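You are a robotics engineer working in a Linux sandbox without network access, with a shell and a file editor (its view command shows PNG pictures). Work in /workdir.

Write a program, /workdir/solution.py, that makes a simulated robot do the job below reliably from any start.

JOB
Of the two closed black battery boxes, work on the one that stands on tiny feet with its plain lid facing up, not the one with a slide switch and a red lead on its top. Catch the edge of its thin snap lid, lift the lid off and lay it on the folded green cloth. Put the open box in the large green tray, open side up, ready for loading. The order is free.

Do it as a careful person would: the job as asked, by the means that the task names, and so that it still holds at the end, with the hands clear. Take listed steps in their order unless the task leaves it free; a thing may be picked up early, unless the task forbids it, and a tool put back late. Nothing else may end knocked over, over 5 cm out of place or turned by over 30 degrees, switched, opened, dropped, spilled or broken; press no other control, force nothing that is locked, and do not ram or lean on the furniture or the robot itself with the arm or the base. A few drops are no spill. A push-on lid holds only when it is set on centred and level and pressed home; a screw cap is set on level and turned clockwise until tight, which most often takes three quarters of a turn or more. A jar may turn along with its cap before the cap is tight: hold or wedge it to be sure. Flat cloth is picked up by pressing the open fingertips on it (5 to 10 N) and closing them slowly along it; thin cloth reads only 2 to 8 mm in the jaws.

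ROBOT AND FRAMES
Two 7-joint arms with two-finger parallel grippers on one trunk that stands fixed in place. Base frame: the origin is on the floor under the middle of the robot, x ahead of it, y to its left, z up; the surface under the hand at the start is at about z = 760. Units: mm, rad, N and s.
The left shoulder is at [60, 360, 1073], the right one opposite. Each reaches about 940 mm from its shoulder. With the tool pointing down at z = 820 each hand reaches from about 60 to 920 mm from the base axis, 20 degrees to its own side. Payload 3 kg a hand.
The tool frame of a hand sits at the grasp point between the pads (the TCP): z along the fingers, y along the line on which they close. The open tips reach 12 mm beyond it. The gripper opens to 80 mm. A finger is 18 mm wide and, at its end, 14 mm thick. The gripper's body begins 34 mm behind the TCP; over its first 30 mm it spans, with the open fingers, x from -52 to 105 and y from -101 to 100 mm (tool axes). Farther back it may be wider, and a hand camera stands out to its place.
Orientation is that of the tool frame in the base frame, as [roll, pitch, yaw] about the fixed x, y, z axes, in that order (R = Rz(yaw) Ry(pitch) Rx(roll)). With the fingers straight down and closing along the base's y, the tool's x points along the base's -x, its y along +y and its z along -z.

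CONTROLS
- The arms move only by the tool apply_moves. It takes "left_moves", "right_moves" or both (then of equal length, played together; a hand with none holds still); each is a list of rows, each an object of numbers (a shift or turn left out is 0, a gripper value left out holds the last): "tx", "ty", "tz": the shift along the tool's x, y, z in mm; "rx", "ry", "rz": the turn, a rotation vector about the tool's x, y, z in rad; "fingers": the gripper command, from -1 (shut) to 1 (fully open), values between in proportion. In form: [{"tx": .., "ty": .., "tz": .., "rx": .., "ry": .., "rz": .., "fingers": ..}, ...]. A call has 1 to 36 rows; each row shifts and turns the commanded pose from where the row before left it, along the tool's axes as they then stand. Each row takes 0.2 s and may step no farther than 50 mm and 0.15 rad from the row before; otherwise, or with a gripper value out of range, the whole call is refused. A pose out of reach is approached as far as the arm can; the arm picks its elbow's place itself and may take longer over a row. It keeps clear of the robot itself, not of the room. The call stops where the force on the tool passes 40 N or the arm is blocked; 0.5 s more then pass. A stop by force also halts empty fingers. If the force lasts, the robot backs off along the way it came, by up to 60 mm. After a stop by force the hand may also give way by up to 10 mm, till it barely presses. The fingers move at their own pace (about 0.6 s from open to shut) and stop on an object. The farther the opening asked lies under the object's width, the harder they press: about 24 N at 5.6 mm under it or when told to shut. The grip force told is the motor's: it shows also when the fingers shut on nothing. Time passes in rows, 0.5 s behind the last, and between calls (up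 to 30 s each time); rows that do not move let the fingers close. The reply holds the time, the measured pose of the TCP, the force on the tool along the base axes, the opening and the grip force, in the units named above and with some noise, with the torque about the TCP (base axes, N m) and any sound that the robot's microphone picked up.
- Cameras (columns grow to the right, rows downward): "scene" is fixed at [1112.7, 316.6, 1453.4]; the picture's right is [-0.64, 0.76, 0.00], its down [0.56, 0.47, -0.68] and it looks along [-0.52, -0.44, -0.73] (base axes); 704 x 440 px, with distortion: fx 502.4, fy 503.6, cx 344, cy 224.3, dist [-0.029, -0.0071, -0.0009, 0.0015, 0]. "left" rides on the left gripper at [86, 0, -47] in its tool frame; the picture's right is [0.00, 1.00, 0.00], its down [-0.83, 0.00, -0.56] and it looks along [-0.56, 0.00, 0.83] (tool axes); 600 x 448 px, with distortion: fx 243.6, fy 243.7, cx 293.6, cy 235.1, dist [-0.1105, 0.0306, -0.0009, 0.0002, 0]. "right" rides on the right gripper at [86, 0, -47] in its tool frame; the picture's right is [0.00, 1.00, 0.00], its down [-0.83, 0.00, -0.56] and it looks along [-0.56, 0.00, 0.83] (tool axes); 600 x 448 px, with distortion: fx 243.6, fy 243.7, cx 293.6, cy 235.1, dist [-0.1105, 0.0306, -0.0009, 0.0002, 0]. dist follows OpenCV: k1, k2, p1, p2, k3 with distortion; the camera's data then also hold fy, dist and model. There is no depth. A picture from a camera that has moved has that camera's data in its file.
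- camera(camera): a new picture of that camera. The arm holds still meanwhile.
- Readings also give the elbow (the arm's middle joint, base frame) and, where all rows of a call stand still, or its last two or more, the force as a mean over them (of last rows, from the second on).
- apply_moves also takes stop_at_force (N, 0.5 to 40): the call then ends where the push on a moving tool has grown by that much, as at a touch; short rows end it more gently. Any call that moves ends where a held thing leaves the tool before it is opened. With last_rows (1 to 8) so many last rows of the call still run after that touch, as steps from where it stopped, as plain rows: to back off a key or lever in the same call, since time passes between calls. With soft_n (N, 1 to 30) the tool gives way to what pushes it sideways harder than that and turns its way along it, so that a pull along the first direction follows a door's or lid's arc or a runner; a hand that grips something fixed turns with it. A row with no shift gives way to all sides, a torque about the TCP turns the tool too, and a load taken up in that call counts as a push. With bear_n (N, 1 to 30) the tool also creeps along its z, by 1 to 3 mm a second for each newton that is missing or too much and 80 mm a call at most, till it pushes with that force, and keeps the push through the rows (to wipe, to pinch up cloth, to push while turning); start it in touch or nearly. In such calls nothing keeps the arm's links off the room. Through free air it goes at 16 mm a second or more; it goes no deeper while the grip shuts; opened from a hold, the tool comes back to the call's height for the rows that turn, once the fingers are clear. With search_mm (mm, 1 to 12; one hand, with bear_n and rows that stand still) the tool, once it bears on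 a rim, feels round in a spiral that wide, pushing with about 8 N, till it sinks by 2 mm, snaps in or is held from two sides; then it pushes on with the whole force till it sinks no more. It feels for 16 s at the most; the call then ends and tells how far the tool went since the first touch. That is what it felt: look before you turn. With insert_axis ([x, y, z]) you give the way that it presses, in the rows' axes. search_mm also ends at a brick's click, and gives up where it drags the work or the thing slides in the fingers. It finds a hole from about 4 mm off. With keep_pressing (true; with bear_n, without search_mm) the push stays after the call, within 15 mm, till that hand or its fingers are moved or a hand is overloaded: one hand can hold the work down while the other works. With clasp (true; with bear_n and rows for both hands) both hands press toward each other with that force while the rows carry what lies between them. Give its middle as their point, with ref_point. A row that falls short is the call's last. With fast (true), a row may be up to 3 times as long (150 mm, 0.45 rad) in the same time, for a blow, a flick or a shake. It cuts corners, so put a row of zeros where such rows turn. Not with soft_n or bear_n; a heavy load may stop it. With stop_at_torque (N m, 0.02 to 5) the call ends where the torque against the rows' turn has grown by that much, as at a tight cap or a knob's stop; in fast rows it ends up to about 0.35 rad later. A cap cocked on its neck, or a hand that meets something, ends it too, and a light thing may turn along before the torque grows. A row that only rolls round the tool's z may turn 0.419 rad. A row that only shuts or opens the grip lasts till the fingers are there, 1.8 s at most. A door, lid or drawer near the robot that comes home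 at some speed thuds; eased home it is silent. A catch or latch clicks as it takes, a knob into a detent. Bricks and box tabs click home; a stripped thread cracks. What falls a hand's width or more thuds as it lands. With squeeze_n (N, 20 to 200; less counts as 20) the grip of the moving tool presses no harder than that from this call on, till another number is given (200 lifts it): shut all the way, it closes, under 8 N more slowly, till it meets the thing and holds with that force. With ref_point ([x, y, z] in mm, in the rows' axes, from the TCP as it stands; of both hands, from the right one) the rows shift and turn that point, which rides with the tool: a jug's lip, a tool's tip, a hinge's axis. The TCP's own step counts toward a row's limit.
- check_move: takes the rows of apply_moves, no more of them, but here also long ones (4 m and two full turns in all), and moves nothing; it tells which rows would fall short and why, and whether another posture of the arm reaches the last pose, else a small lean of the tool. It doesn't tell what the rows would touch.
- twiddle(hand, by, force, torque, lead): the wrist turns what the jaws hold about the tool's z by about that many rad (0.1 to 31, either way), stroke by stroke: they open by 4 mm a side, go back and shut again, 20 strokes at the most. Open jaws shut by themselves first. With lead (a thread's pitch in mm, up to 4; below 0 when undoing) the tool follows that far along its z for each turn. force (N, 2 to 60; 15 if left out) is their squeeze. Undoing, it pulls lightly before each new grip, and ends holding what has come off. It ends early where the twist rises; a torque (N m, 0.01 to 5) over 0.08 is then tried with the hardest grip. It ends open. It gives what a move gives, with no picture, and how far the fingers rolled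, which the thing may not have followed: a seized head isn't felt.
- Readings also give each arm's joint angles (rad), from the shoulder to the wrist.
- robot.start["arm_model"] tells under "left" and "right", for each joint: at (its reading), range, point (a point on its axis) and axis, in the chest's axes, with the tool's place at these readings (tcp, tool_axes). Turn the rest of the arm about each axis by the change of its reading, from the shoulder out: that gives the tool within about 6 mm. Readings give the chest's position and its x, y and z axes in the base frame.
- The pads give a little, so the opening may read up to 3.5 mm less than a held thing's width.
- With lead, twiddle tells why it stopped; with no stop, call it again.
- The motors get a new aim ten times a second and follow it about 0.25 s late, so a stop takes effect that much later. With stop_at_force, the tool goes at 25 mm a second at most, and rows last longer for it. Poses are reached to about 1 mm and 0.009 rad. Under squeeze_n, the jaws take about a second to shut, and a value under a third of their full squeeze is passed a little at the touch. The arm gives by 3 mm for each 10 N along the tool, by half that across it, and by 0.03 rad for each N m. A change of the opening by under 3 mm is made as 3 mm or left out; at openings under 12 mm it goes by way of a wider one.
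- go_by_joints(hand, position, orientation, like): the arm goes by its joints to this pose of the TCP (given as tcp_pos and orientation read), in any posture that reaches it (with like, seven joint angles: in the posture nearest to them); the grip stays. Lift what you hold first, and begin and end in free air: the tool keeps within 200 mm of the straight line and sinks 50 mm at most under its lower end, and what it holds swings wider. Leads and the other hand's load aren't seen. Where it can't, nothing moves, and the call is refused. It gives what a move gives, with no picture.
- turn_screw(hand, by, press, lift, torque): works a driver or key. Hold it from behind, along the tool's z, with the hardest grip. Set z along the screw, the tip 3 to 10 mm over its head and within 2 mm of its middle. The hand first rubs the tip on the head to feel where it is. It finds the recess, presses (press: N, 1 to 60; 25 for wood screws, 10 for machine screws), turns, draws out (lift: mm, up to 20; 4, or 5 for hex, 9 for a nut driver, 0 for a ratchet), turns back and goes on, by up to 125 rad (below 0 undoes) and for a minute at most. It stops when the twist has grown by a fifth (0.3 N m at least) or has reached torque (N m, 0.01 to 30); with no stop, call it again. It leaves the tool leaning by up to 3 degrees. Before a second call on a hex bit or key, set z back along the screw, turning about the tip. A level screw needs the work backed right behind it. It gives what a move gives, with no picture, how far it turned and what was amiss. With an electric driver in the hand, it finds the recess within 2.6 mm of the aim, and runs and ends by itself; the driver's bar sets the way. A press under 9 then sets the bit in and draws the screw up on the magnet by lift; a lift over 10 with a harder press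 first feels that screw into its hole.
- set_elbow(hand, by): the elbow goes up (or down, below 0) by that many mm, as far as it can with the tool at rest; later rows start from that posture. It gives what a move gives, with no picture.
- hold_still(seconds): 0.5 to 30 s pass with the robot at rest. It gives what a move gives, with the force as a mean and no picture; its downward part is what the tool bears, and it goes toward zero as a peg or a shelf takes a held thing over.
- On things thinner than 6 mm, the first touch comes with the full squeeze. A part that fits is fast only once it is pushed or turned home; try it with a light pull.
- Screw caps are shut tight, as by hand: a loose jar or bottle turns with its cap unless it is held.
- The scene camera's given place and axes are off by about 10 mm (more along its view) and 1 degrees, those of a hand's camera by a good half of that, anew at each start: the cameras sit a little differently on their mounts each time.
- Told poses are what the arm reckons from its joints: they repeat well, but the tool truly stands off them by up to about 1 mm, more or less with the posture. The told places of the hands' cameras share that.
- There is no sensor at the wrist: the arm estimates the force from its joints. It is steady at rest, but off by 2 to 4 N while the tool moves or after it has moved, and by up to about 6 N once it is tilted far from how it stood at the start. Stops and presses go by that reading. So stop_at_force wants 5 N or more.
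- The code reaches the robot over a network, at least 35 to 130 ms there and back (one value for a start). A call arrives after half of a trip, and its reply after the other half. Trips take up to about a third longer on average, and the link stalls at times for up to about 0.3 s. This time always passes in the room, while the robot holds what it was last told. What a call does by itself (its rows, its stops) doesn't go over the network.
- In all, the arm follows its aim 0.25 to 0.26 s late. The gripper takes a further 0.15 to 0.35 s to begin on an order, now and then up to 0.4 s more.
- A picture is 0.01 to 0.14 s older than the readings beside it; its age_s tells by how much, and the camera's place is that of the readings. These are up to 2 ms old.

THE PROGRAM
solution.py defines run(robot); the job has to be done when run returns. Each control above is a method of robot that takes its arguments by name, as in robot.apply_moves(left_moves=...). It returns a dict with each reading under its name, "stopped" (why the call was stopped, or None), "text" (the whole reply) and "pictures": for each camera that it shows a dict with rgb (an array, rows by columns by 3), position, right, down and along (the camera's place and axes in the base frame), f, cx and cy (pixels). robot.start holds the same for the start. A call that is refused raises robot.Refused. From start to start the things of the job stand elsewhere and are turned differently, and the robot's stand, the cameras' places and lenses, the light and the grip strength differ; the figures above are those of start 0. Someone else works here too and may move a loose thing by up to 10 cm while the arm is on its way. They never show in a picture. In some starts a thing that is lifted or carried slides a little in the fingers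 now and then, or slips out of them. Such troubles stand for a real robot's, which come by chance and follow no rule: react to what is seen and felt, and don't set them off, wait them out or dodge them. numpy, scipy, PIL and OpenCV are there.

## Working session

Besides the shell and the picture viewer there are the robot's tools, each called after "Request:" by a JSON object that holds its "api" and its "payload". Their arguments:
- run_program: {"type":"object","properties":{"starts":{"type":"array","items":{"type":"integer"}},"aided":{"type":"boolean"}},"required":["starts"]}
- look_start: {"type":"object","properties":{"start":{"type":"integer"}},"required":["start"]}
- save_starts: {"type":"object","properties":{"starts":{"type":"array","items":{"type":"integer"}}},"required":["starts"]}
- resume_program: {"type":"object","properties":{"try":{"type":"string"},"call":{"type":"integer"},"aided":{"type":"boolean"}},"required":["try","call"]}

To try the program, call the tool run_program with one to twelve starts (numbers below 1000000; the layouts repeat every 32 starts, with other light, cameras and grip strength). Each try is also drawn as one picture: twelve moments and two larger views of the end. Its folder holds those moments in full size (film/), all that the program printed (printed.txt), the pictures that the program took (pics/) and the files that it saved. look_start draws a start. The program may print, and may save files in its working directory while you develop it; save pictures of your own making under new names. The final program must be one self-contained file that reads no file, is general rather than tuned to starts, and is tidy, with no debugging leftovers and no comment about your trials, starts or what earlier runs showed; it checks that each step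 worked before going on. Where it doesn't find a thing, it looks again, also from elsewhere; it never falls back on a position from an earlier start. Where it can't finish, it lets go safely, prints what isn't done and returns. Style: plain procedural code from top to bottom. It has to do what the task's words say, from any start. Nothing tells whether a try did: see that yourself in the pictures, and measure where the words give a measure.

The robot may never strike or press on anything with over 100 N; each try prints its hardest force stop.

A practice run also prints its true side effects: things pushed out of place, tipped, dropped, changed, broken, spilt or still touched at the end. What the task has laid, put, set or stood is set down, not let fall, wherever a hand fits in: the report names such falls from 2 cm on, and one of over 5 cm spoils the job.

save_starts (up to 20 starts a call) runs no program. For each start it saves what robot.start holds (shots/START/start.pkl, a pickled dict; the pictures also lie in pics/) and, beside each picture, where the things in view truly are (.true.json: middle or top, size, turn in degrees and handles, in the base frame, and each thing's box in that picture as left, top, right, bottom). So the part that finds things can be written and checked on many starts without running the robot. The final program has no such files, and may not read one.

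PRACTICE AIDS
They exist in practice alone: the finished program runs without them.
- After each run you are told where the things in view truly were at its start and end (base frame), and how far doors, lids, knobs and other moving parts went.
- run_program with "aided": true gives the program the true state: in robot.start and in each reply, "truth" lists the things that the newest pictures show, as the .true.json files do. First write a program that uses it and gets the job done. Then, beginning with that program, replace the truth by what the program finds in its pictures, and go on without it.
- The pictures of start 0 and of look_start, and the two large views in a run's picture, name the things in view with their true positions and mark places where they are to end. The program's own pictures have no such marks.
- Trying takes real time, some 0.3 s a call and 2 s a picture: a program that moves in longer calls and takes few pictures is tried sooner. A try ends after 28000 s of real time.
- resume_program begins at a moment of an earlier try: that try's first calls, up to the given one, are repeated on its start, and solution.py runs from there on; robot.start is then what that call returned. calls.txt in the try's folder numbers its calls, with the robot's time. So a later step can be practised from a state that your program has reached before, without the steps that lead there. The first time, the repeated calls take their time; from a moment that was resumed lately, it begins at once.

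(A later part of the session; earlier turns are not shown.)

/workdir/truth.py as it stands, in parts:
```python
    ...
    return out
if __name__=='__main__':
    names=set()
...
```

```bash
cd /workdir; n=$(ls runs | tail -1 | cut -c1-3); for d in runs/${n}_*; do echo $d; grep -E 'TRY|heard|left the|short|block' $d/log.txt | cut -c1-170; done
```

```text
runs/011_start0
28 l  34.2 [708.2, -113.7, 822.7] [-3.136, -0.431, -0.52] [-0.2, 0.0, -1.3] g 32.6  heard: pop
34 l fingers 39.9 [707.5, -113.6, 782.3] [3.136, -0.435, -0.517] [-0.7, -0.4, -1.4] g 43.5  heard: snap
49 r fingers 64.8 [715.7, -119.7, 791.7] [-3.142, 0.0, 2.616] [-0.1, 0.1, 0.9] g 32.0  heard: pop
TRY 0 z0 793.6 depth 2.0 1.9 gap 32.0 23.7 True
runs/011_start1
TRY 0 z0 793.8 depth 2.1 1.8 gap 32.0 23.2 False
TRY 1 z0 793.8 depth 2.4 2.5 gap 32.4 22.7 False
75 r fingers 86.2 [688.0, -103.7, 791.5] [-3.138, -0.002, 2.641] [-0.7, -0.3, -2.0] g 32.0  heard: pop
TRY 2 z0 793.8 depth 2.6 2.3 gap 32.0 23.0 True
runs/011_start2
28 l  34.0 [575.2, -135.0, 821.8] [-3.138, -0.435, -0.522] [-0.5, 1.0, 1.1] g 32.8  heard: pop
34 l fingers 39.8 [574.5, -135.0, 782.5] [-3.142, -0.438, -0.524] [-1.2, 1.0, 0.0] g 43.8  heard: snap
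59 r fingers 70.0 [583.5, -140.1, 792.4] [3.14, 0.002, 2.623] [0.2, -1.1, -1.5] g 31.9  heard: pop
TRY 0 z0 794.3 depth 2.2 1.9 gap 31.9 24.0 True
runs/011_start3
28 l  33.0 [642.6, -125.6, 821.5] [-3.14, -0.435, -0.524] [1.3, 1.0, -1.8] g 32.5  heard: pop
34 l fingers 38.9 [642.1, -126.3, 781.9] [3.14, -0.44, -0.52] [0.7, 1.1, -1.3] g 43.5  heard: snap
51 r fingers 62.6 [650.6, -131.2, 792.1] [3.14, 0.004, 2.621] [0.1, 0.7, 0.9] g 32.0  heard: pop
TRY 0 z0 793.1 depth 2.0 1.0 gap 32.0 29.2 True
TRY 1 z0 793.1 depth 0.5 0.5 gap 0.0 22.9 False
TRY 2 z0 793.1 depth 0.3 0.2 gap 0.0 22.8 False
TRY 3 z0 793.1 depth 1.0 0.9 gap 0.0 23.1 False
TRY 4 z0 793.1 depth 1.2 1.5 gap 0.0 22.6 False
TRY 5 z0 793.1 depth 1.2 1.3 gap 0.0 22.2 False
TRY 6 z0 793.1 depth 1.5 1.6 gap 0.0 22.0 False
TRY 7 z0 793.1 depth 1.6 1.5 gap 0.0 22.7 False
runs/011_start5
28 l  36.0 [649.8, -154.7, 821.7] [-3.14, -0.436, -0.532] [-0.7, -2.0, -1.1] g 32.7  heard: pop
34 l fingers 41.7 [651.7, -155.3, 781.6] [-3.141, -0.44, -0.524] [0.2, -1.4, 1.1] g 43.5  heard: snap
TRY 0 z0 793.1 depth 2.1 2.2 gap 32.1 34.5 False
56 r fingers 70.4 [661.3, -159.8, 791.3] [3.135, 0.002, 2.632] [-1.2, -0.1, -0.1] g 31.8  heard: pop
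TRY 1 z0 793.1 depth 1.9 1.8 gap 31.8 33.9 True
runs/011_start6
28 l  38.0 [699.2, -80.3, 822.2] [-3.138, -0.433, -0.525] [-1.4, 1.4, -1.5] g 32.4  heard: pop
44 r  60.0 [709.1, -85.7, 793.1] [3.138, 0.007, 2.618] [-2.0, -0.4, 11.5] g 15.0  heard: snap
49 r fingers 67.4 [708.9, -85.8, 791.4] [-3.14, 0.004, 2.618] [-0.1, 0.5, 1.2] g 31.8  heard: pop
TRY 0 z0 793.4 depth 2.2 2.0 gap 31.8 39.1 True
```

```bash
cd /workdir
sed -n '/^49 /,/^62 /p' runs/011_start3/log.txt | cut -c1-190; echo; tail -14 runs/011_start1/log.txt | cut -c1-190
cat > recs.py <<'E'
import pickle,glob,cv2,numpy as np
def load(d):
    out=[]
    for f in sorted(glob.glob(d+'/rec*.pkl')):
        r=pickle.load(open(f,'rb')); r['pic']['rgb']=cv2.imdecode(r['jpg'],1); out.append(r)
    return out
def sheet(ims,cols,out='pics/a.png',sc=1.0,labels=None):
    ims=[cv2.resize(np.ascontiguousarray(i),None,fx=sc,fy=sc,interpolation=cv2.INTER_AREA if sc<1 else cv2.INTER_CUBIC) for i in ims]
    ims=[i if i.ndim==3 else cv2.cvtColor(i,cv2.COLOR_GRAY2RGB) for i in ims]
    H=max(i.shape[0] for i in ims);W=max(i.shape[1] for i in ims); rows=(len(ims)+cols-1)//cols
    M=np.zeros((rows*H,cols*W,3),np.uint8)
    for k,i in enumerate(ims):
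        if labels: cv2.putText(i,str(labels[k]),(3,13),0,0.45,(255,255,0),1)
        M[k//cols*H:k//cols*H+i.shape[0],k%cols*W:k%cols*W+i.shape[1]]=i
    cv2.imwrite(out,M[...,::-1])
if __name__=='__main__':
    import sys
    sc,cols=float(sys.argv[1]),int(sys.argv[2]); ims=[];L=[]
    for a in sys.argv[3:]:
        d,ks=a.split(':'); R=load('runs/'+d)
        for k in ks.split(','):
            for j in (range(int(k.split('-')[0]),min(len(R),int(k.split('-')[1])+1)) if '-' in k[1:] else [int(k)]):
                ims.append(R[j]['pic']['rgb']); L.append(f"{d} {j} c{R[j]['call']}")
    sheet(ims,cols,sc=sc,labels=L)
E
python3 recs.py 0.7 4 011_start3:18,19,20,21 011_start1:-5,-4,-2,-1
```

```text
49 r settle 60.2 [650.9, -130.7, 791.2] [3.138, 0.004, 2.621] [-0.6, -0.2, -1.7] g 42.0 
50 r settle 61.0 [650.8, -130.6, 791.1] [3.14, 0.002, 2.62] [-0.6, 0.0, -2.0] g 42.0 
51 r fingers 62.6 [650.6, -131.2, 792.1] [3.14, 0.004, 2.621] [0.1, 0.7, 0.9] g 32.0  heard: pop
TRY 0 z0 793.1 depth 2.0 1.0 gap 32.0 29.2 True
52 r  64.2 [651.6, -131.0, 814.9] [3.142, 0.004, 2.621] [-1.0, 1.9, -3.7] g 32.0 
53 PIC 18 r snap ('box', [635, -113, 783], -54, 31) ('box lid', [652, -131, 804], -120, 1)
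54 r  65.8 [651.5, -131.1, 791.6] [3.14, -0.003, 2.613] [-0.4, -0.2, 3.3] g 32.0 
55 r fingers 67.0 [651.2, -131.9, 791.3] [-3.135, -0.006, 2.613] [-0.4, 0.6, 2.1] g 39.8 
56 PIC 19 r snap ('box', [628, -177, 771], -74, 0) ('box lid', [653, -130, 763], -119, 0)
57 r settle 71.0 [627.5, -177.0, 792.1] [3.141, 0.002, -2.864] [0.5, 2.0, -1.7] g 40.0 
58 r settle 71.8 [627.6, -176.8, 792.2] [3.141, 0.002, -2.866] [0.6, 1.9, -1.6] g 40.0 
59 r settle 72.5 [628.3, -176.4, 792.6] [3.142, 0.002, -2.857] [0.4, 1.2, -1.3] g 40.0 
60 r fingers 73.9 [628.3, -176.5, 792.6] [3.142, 0.002, -2.857] [0.3, 1.0, -1.5] g 0.0 
TRY 1 z0 793.1 depth 0.5 0.5 gap 0.0 22.9 False
61 r fingers 75.2 [628.3, -176.5, 792.6] [3.142, 0.002, -2.857] [0.4, 1.3, -1.3] g 40.0 
62 PIC 20 r snap ('box', [643, -194, 771], -76, 0) ('box lid', [667, -154, 763], -104, 0)

76 r  87.8 [687.8, -104.1, 816.3] [3.136, -0.002, 2.632] [-0.8, 0.3, -2.9] g 32.0 
77 PIC 20 r snap ('box', [689, -104, 771], -117, 1) ('box lid', [688, -104, 806], -119, 2)
78 r  91.7 [650.9, -384.0, 817.1] [-3.137, 0.005, 2.634] [-2.1, -0.8, -0.3] g 32.0 
79 PIC 21 r snap ('box', [689, -104, 771], -117, 1) ('box lid', [651, -384, 806], -119, 1)
80 r  92.8 [651.1, -383.8, 815.8] [3.14, 0.0, 2.634] [-2.1, -0.8, -0.3] g 32.0 
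81 r  97.0 [651.5, -383.5, 792.4] [-3.142, 0.0, 2.634] [-0.1, 0.1, -0.5] g 32.0  the force on the tool changed by as much as 
82 PIC 22 r snap ('box', [689, -104, 771], -117, 1) ('box lid', [652, -384, 782], -119, 1)
83 r fingers 98.2 [651.5, -383.5, 792.4] [3.14, 0.0, 2.634] [0.0, -0.2, -0.8] g 42.0 
84 r  99.4 [650.0, -384.2, 849.4] [3.14, 0.0, 2.634] [-1.5, -0.1, -1.9] g 42.0 
85 PIC 23 r snap ('box', [689, -104, 771], -117, 1) ('box lid', [652, -384, 781], -119, 0)
86 r view 101.9 [688.1, -384.2, 876.6] [-3.138, -0.523, 3.141] [0.7, -1.1, -1.8] g 42.0 
87 PIC 24 r view/snap ('box', [689, -104, 771], -117, 1) ('box lid', [652, -384, 781], -119, 0)
88 r view 104.5 [720.2, -134.5, 876.3] [3.14, -0.524, -3.139] [1.7, -1.1, -0.2] g 42.0 
89 PIC 25 r view/snap ('box', [689, -104, 771], -117, 1)
```

View /workdir/pics/a.png

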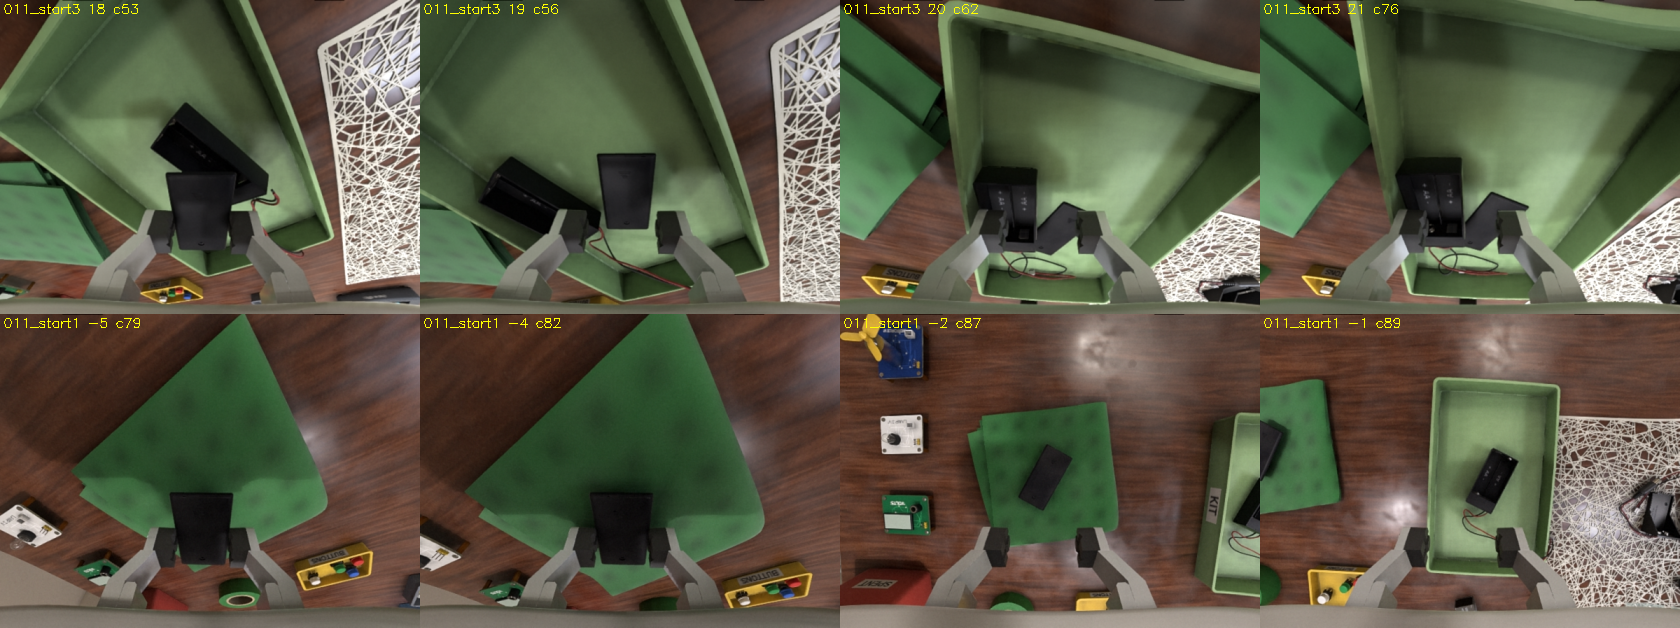

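```bash
cd /workdir && ls && cat motion.py && cat aided.py && cat dbg.py && cat recs.py
```

```text
aided.py
dbg.py
e1.py
e2.py
e3.py
e4.py
e5.py
last.sh
lib.py
logs.sh
mk.sh
mont.py
motion.py
pics
recs.py
runs
shots
solution.py
start0
truth.py
import cv2
import numpy as np
from scipy.optimize import least_squares
from scipy.spatial.transform import Rotation

TABLE_Z = 760.0
TIP = 12.0
TOOL_DOWN = np.diag([-1.0, 1.0, -1.0])
SHOULDER = {"left": np.array([60.0, 360.0, 1073.0]), "right": np.array([60.0, -360.0, 1073.0])}
YAW_MIDDLE = {"left": np.radians(-67), "right": np.radians(67)}

now = {}
mount = {}


def wrap(angle, period=2 * np.pi):
    return (angle + period / 2) % period - period / 2


def heading(yaw):
    return np.array([np.cos(yaw), np.sin(yaw), 0.0])


def axes(yaw, pitch=0.0, roll=0.0):
    """Tool axes. The camera looks toward yaw; a negative pitch raises it over the fingers."""
    lean = Rotation.from_euler("YX", [-pitch, roll]).as_matrix()
    return Rotation.from_euler("z", yaw).as_matrix() @ TOOL_DOWN @ lean


def bearing(hand, point):
    return np.arctan2(point[1] - SHOULDER[hand][1], point[0] - SHOULDER[hand][0])


def wrist_yaw(hand, point, yaw):
    """The same yaw, counted inside the range that the wrist can roll through."""
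    middle = bearing(hand, point) + YAW_MIDDLE[hand]
    return middle + wrap(yaw - middle)


def tool(hand):
    """Measured place and (yaw, pitch, roll) of a hand."""
    place = np.array(now[hand + "_tcp_pos"], float)
    roll, pitch, yaw = now[hand + "_orientation"]
    return place, np.array([wrist_yaw(hand, place, yaw + np.pi), pitch, wrap(roll + np.pi)])


def play(robot, hand, rows, **options):
    """Plays rows on one hand and tells whether they ran to their end."""
    now["sounds"] = ""
    for first in range(0, len(rows), 36):
        now.update(robot.apply_moves(**{hand + "_moves": rows[first:first + 36]}, **options))
        now["sounds"] += " ".join(line for line in now["text"].splitlines() if line.startswith("heard"))
        if now["stopped"]:
            return False
    return True


def move(robot, hand, place, turn=None, gap=None, step=40.0, **options):
    """Goes in a straight line to a place and a turn (yaw, pitch, roll)."""
    start, start_turn = tool(hand)
    place = np.asarray(place, float)
    turn = start_turn if turn is None else np.array([wrist_yaw(hand, place, turn[0]), *turn[1:], 0.0][:3])
    count = int(max(np.linalg.norm(place - start) / step, np.abs(turn - start_turn).sum() / 0.14)) + 1
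    rows, before = [], axes(*start_turn)
    for i in range(1, count + 1):
        after = axes(*(start_turn + (turn - start_turn) * i / count))
        values = [*(before.T @ (place - start) / count), *Rotation.from_matrix(before.T @ after).as_rotvec()]
        rows.append(dict(zip(("tx", "ty", "tz", "rx", "ry", "rz"), map(float, values))))
        before = after
    if gap is not None:
        rows[0]["fingers"] = gap / 40.0 - 1.0
    return play(robot, hand, rows, **options)


def fingers(robot, hand, gap):
    play(robot, hand, [{"fingers": gap / 40.0 - 1.0}])
    return now[hand + "_finger_gap"]


def view_place(target, distance, turn):
    """Where the TCP has to be for the hand's camera to look at target from that distance."""
    return np.asarray(target, float) - axes(*turn) @ (np.array([86.0, 0, -47]) + distance * np.array([-0.56, 0, 0.83]))

known = {}
def snap(robot, hand):
    r = robot.camera(camera=hand); now.update(r)
    for t in r['truth']:
        if 'yaw' in t: known[t['name']] = dict(t, centre=np.array(t.get('centre', t.get('top'))))
def view(robot, hand, target, dist, yaw, pitch, gap=None):
    turn = np.radians([yaw, pitch])
    move(robot, hand, view_place([*target[:2], 760], dist, turn), turn, gap=gap); snap(robot, hand)
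def settle(robot, hand, place, turn):
    move(robot, hand, place, turn, step=3)
    for i in range(10):
        p, t = tool(hand)
        if abs(p[2] - place[2]) < 0.11: break
        move(robot, hand, p + 0.7 * (place - p), t + 0.5 * (np.array([wrist_yaw(hand, p, turn[0]), 0, 0]) - t))
def run(robot):
    now.update(robot.start)
    B, LID = 'footed battery box', 'footed battery box lid'
    for yaw, pitch in [(0, 0), (-90, -20), (-180, -10)]: view(robot, 'left', (700, 180), 260, yaw, pitch)
    for yaw, pitch in [(-40, -10), (30, -30), (110, -15)]: view(robot, 'right', (620, -180), 280, yaw, pitch)
    view(robot, 'right', (620, -380), 300, 0, -15)
    view(robot, 'left', (780, 120), 230, -180, -34)
    h = 'left'
    for attempt in range(3):
        view(robot, h, known[B]['centre'], 150, -184, -34)
        b = known[B]['centre']; yaw = wrap(np.radians(known[B]['yaw'] + 90), np.pi)
        if known[B]['tilt'] > 8:
            view(robot, h, b, 150, -130, -20); view(robot, h, b, 150, -220, -20); view(robot, h, b, 170, -180, 0); return
        turn = (yaw - np.pi, np.radians(-25)); g = b - 10 * heading(yaw) + [0, 0, 11]
        move(robot, h, g + [0, 0, 32], turn, gap=42); snap(robot, h)
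        if np.linalg.norm(known[B]['centre'] - b) > 3: continue
        move(robot, h, g, turn, step=8, stop_at_force=8)
        fingers(robot, h, 0); snap(robot, h)
        tc = known['kit tray']['centre']
        t2 = (np.radians(-30) - np.pi, np.radians(-25)); g2 = np.array([tc[0], tc[1], 822]) - 10 * heading(np.radians(-30))
        ok = move(robot, h, [*g[:2], 822], turn, step=10); snap(robot, h)
        ok = ok and move(robot, h, [g[0] - 20, g[1] - 110, 822], (yaw - np.pi - 0.2, np.radians(-25)), step=20); snap(robot, h)
        ok = ok and move(robot, h, g2, t2, step=20); snap(robot, h)
        if not ok or now[h + '_finger_gap'] < 25:
            move(robot, h, tool(h)[0] + [0, 0, 60], gap=80); snap(robot, h); continue
        tc = known['kit tray']['centre']; g2 = np.array([tc[0], tc[1], 822]) - 10 * heading(np.radians(-30))
        move(robot, h, g2, t2, step=20)
        move(robot, h, [*g2[:2], 792], t2, step=8)
        move(robot, h, [*g2[:2], 776], t2, step=2, stop_at_force=5); snap(robot, h)
        fingers(robot, h, 44)
        move(robot, h, [*g2[:2], 850], t2, step=20); snap(robot, h)
        break
    move(robot, h, [550, 250, 950], (-np.pi, 0))
    h = 'right'
    view(robot, h, known[B]['centre'], 220, 0, -15)
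    depth = 2.1
    for attempt in range(8):
        b = known[B]['centre']; yaw = wrap(np.radians(known[B]['yaw'] + 90), np.pi); turn = (yaw, 0)
        if attempt == 0:
            move(robot, h, [*b[:2], 850], turn, gap=44); snap(robot, h)
            b = known[B]['centre']
            move(robot, h, [*b[:2], 802], turn, gap=15)
            move(robot, h, [*b[:2], 788], turn, step=0.6, stop_at_force=5)
            play(robot, h, [{}] * 8, bear_n=12); play(robot, h, [{}] * 8, bear_n=4)
            z0 = tool(h)[0][2]
            move(robot, h, [*b[:2], z0 + 6], turn); fingers(robot, h, 42)
        settle(robot, h, np.array([*b[:2], z0 - depth]), turn)
        z = tool(h)[0][2]
        gap = fingers(robot, h, 0); pop = 'pop' in now['sounds']
        log('TRY', attempt, 'z0', z0, 'depth', round(z0 - z, 2), round(z0 - tool(h)[0][2], 2), 'gap', gap, now[h + '_gripper_force'], pop)
        if pop:
            move(robot, h, [*b[:2], 816], turn, step=5); snap(robot, h)
            if known[B]['centre'][2] < 776: break
            move(robot, h, [*b[:2], z], turn, step=5); depth = 0.5
        else:
            depth += 0.2 if gap < 32.05 else -0.25
        fingers(robot, h, 40); snap(robot, h)
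    c = known['folded cleaning cloth']['centre']
    move(robot, h, [*c[:2], 816], turn, step=20); snap(robot, h)
    c = known['folded cleaning cloth']['centre']
    move(robot, h, [*c[:2], 816], turn, step=20)
    move(robot, h, [*c[:2], 775], turn, step=1.5, stop_at_force=5); snap(robot, h)
    fingers(robot, h, 42)
    move(robot, h, [*c[:2], 850], turn, step=20); snap(robot, h)
    view(robot, h, c, 200, 0, -30)
    view(robot, h, known[B]['centre'], 200, 0, -30)


import pickle as _pk
_run = run
_recs = []
def log(*a):
    open('log.txt', 'a').write(' '.join(str(x) for x in a) + '\n')
class _Spy:
    def __init__(s, r):
        s.r = r; s.start = r.start; s.Refused = r.Refused; s.n = 0
    def __getattr__(s, name):
        def f(**kw):
            out = getattr(s.r, name)(**kw)
            if name != 'check_move': s.n += 1
            import sys
            fr = sys._getframe(1); who = []
            while fr and fr.f_code.co_name != 'run':
                if fr.f_code.co_name not in ('play', 'move'): who.append(fr.f_code.co_name)
                fr = fr.f_back
            who = '/'.join(who[::-1])
            if name == 'camera':
                c = kw['camera']; p = out['pictures'][c]
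                k = len(_recs)
                tr = [t for t in out.get('truth', []) if any(w in t['name'] for w in ('footed', 'cloth', 'kit tray', 'flat battery box'))]
                _recs.append(dict(call=s.n, cam=c, who=who, truth=tr, pic={a: b for a, b in p.items() if a != 'rgb'}, jpg=cv2.imencode('.png', p['rgb'])[1],
                                  read={a: b for a, b in out.items() if a not in ('pictures', 'truth', 'text')}))
                _pk.dump(_recs[-1], open(f'rec{k:03d}.pkl', 'wb'))
                log(s.n, 'PIC', k, c[0], who, *[(t['name'][15:], [int(v) for v in t['centre']], int(t['yaw']), t['tilt']) for t in tr if 'footed battery' in t['name']])
            elif name == 'apply_moves':
                h = 'left' if 'left_moves' in kw else 'right'
                log(s.n, h[0], who, out['clock'], out[h + '_tcp_pos'], out[h + '_orientation'], out[h + '_force'], 'g', out[h + '_finger_gap'],
                    (out['stopped'] or '').split('):')[-1][:45], *[l for l in out['text'].split('\n') if l.startswith('heard')])
            return out
        return f
def run(robot):
    import builtins
    globals()['print'] = lambda *a: (builtins.print(*a), log('PRINT', *a))
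    _run(_Spy(robot))
import pickle,glob,cv2,numpy as np
def load(d):
    out=[]
    for f in sorted(glob.glob(d+'/rec*.pkl')):
        r=pickle.load(open(f,'rb')); r['pic']['rgb']=cv2.imdecode(r['jpg'],1); out.append(r)
    return out
def sheet(ims,cols,out='pics/a.png',sc=1.0,labels=None):
    ims=[cv2.resize(np.ascontiguousarray(i),None,fx=sc,fy=sc,interpolation=cv2.INTER_AREA if sc<1 else cv2.INTER_CUBIC) for i in ims]
    ims=[i if i.ndim==3 else cv2.cvtColor(i,cv2.COLOR_GRAY2RGB) for i in ims]
    H=max(i.shape[0] for i in ims);W=max(i.shape[1] for i in ims); rows=(len(ims)+cols-1)//cols
    M=np.zeros((rows*H,cols*W,3),np.uint8)
    for k,i in enumerate(ims):
        if labels: cv2.putText(i,str(labels[k]),(3,13),0,0.45,(255,255,0),1)
        M[k//cols*H:k//cols*H+i.shape[0],k%cols*W:k%cols*W+i.shape[1]]=i
    cv2.imwrite(out,M[...,::-1])
if __name__=='__main__':
    import sys
    sc,cols=float(sys.argv[1]),int(sys.argv[2]); ims=[];L=[]
    for a in sys.argv[3:]:
        d,ks=a.split(':'); R=load('runs/'+d)
        for k in ks.split(','):
            for j in (range(int(k.split('-')[0]),min(len(R),int(k.split('-')[1])+1)) if '-' in k[1:] else [int(k)]):
                ims.append(R[j]['pic']['rgb']); L.append(f"{d} {j} c{R[j]['call']}")
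    sheet(ims,cols,sc=sc,labels=L)
```

```bash
cd /workdir && python3 recs.py 0.7 3 011_start0:0-8 && cp pics/a.png pics/b.png && python3 recs.py 0.7 3 011_start0:9-20 && python3 - <<'E'
import recs
R=recs.load('runs/011_start0')
print({k:v for k,v in R[0]['pic'].items() if k!='rgb'})
print(R[8]['truth'])
print(R[8]['read'])
import pickle
s=pickle.load(open('shots/0/start.pkl','rb'))
print(s.keys()); print(s['pictures'].keys())
E
nproc; free -g
```

```text
{'position': array([552.5, 179.4, 975.8]), 'right': array([ 7.0e-04,  1.0e+00, -1.1e-03]), 'down': array([ 0.8261, -0.    ,  0.5637]), 'along': array([ 0.5637, -0.0012, -0.8261]), 'f': 243.6, 'cx': 293.6, 'cy': 235.1, 'fy': 243.7, 'dist': array([-0.1105,  0.0306, -0.0009,  0.0002,  0.    ]), 'model': 'radial', 'age_s': 0.101}
[{'name': 'footed battery box', 'centre': [864.0, 123.0, 770.0], 'size': [33.0, 68.0, 17.0], 'yaw': -94.0, 'tilt': 0, 'foot_top_z': [761.0, 778.0]}, {'name': 'folded cleaning cloth', 'centre': [658.0, -371.0, 770.0], 'size': [161.0, 168.0, 20.0], 'yaw': -149.0, 'tilt': 0, 'foot_top_z': [759.0, 781.0]}, {'name': 'kit tray', 'top': [716.0, -119.0, 762.0], 'size': [208.0, 128.0], 'yaw': 2.0}, {'name': 'footed battery box lid', 'centre': [864.0, 123.0, 779.0], 'size': [33.0, 68.0, 2.0], 'yaw': -94.0, 'tilt': 0, 'foot_top_z': [778.0, 780.0], 'handles': [[864.0, 123.0, 779.0]]}, {'name': 'flat battery box switch', 'centre': [818.0, 181.0, 777.0], 'handles': [[818.0, 181.0, 778.0]], 'moves': 'slides', 'axis': [0.07, 1.0, 0.0], 'now': -0.0, 'shut_open': [-3.0, 0.0]}, {'name': 'flat battery box', 'centre': [789.0, 177.0, 771.0], 'size': [33.0, 70.0, 15.0], 'yaw': 86.0, 'tilt': 180, 'foot_top_z': [763.0, 779.0]}]
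{'stopped': None, 'taken': ''}
dict_keys(['stopped', 'text', 'clock', 'left_tcp_pos', 'left_orientation', 'left_force', 'left_torque', 'left_finger_gap', 'left_gripper_force', 'left_joint angles', 'left_elbow', 'right_tcp_pos', 'right_orientation', 'right_force', 'right_torque', 'right_finger_gap', 'right_gripper_force', 'right_joint angles', 'right_elbow', 'chest position', 'chest axes', 'pictures', 'arm_model'])
dict_keys(['scene', 'right', 'left'])
2
               total        used        free      shared  buff/cache   available
Mem:               3           0           3           0           0           3
Swap:              0           0           0
```

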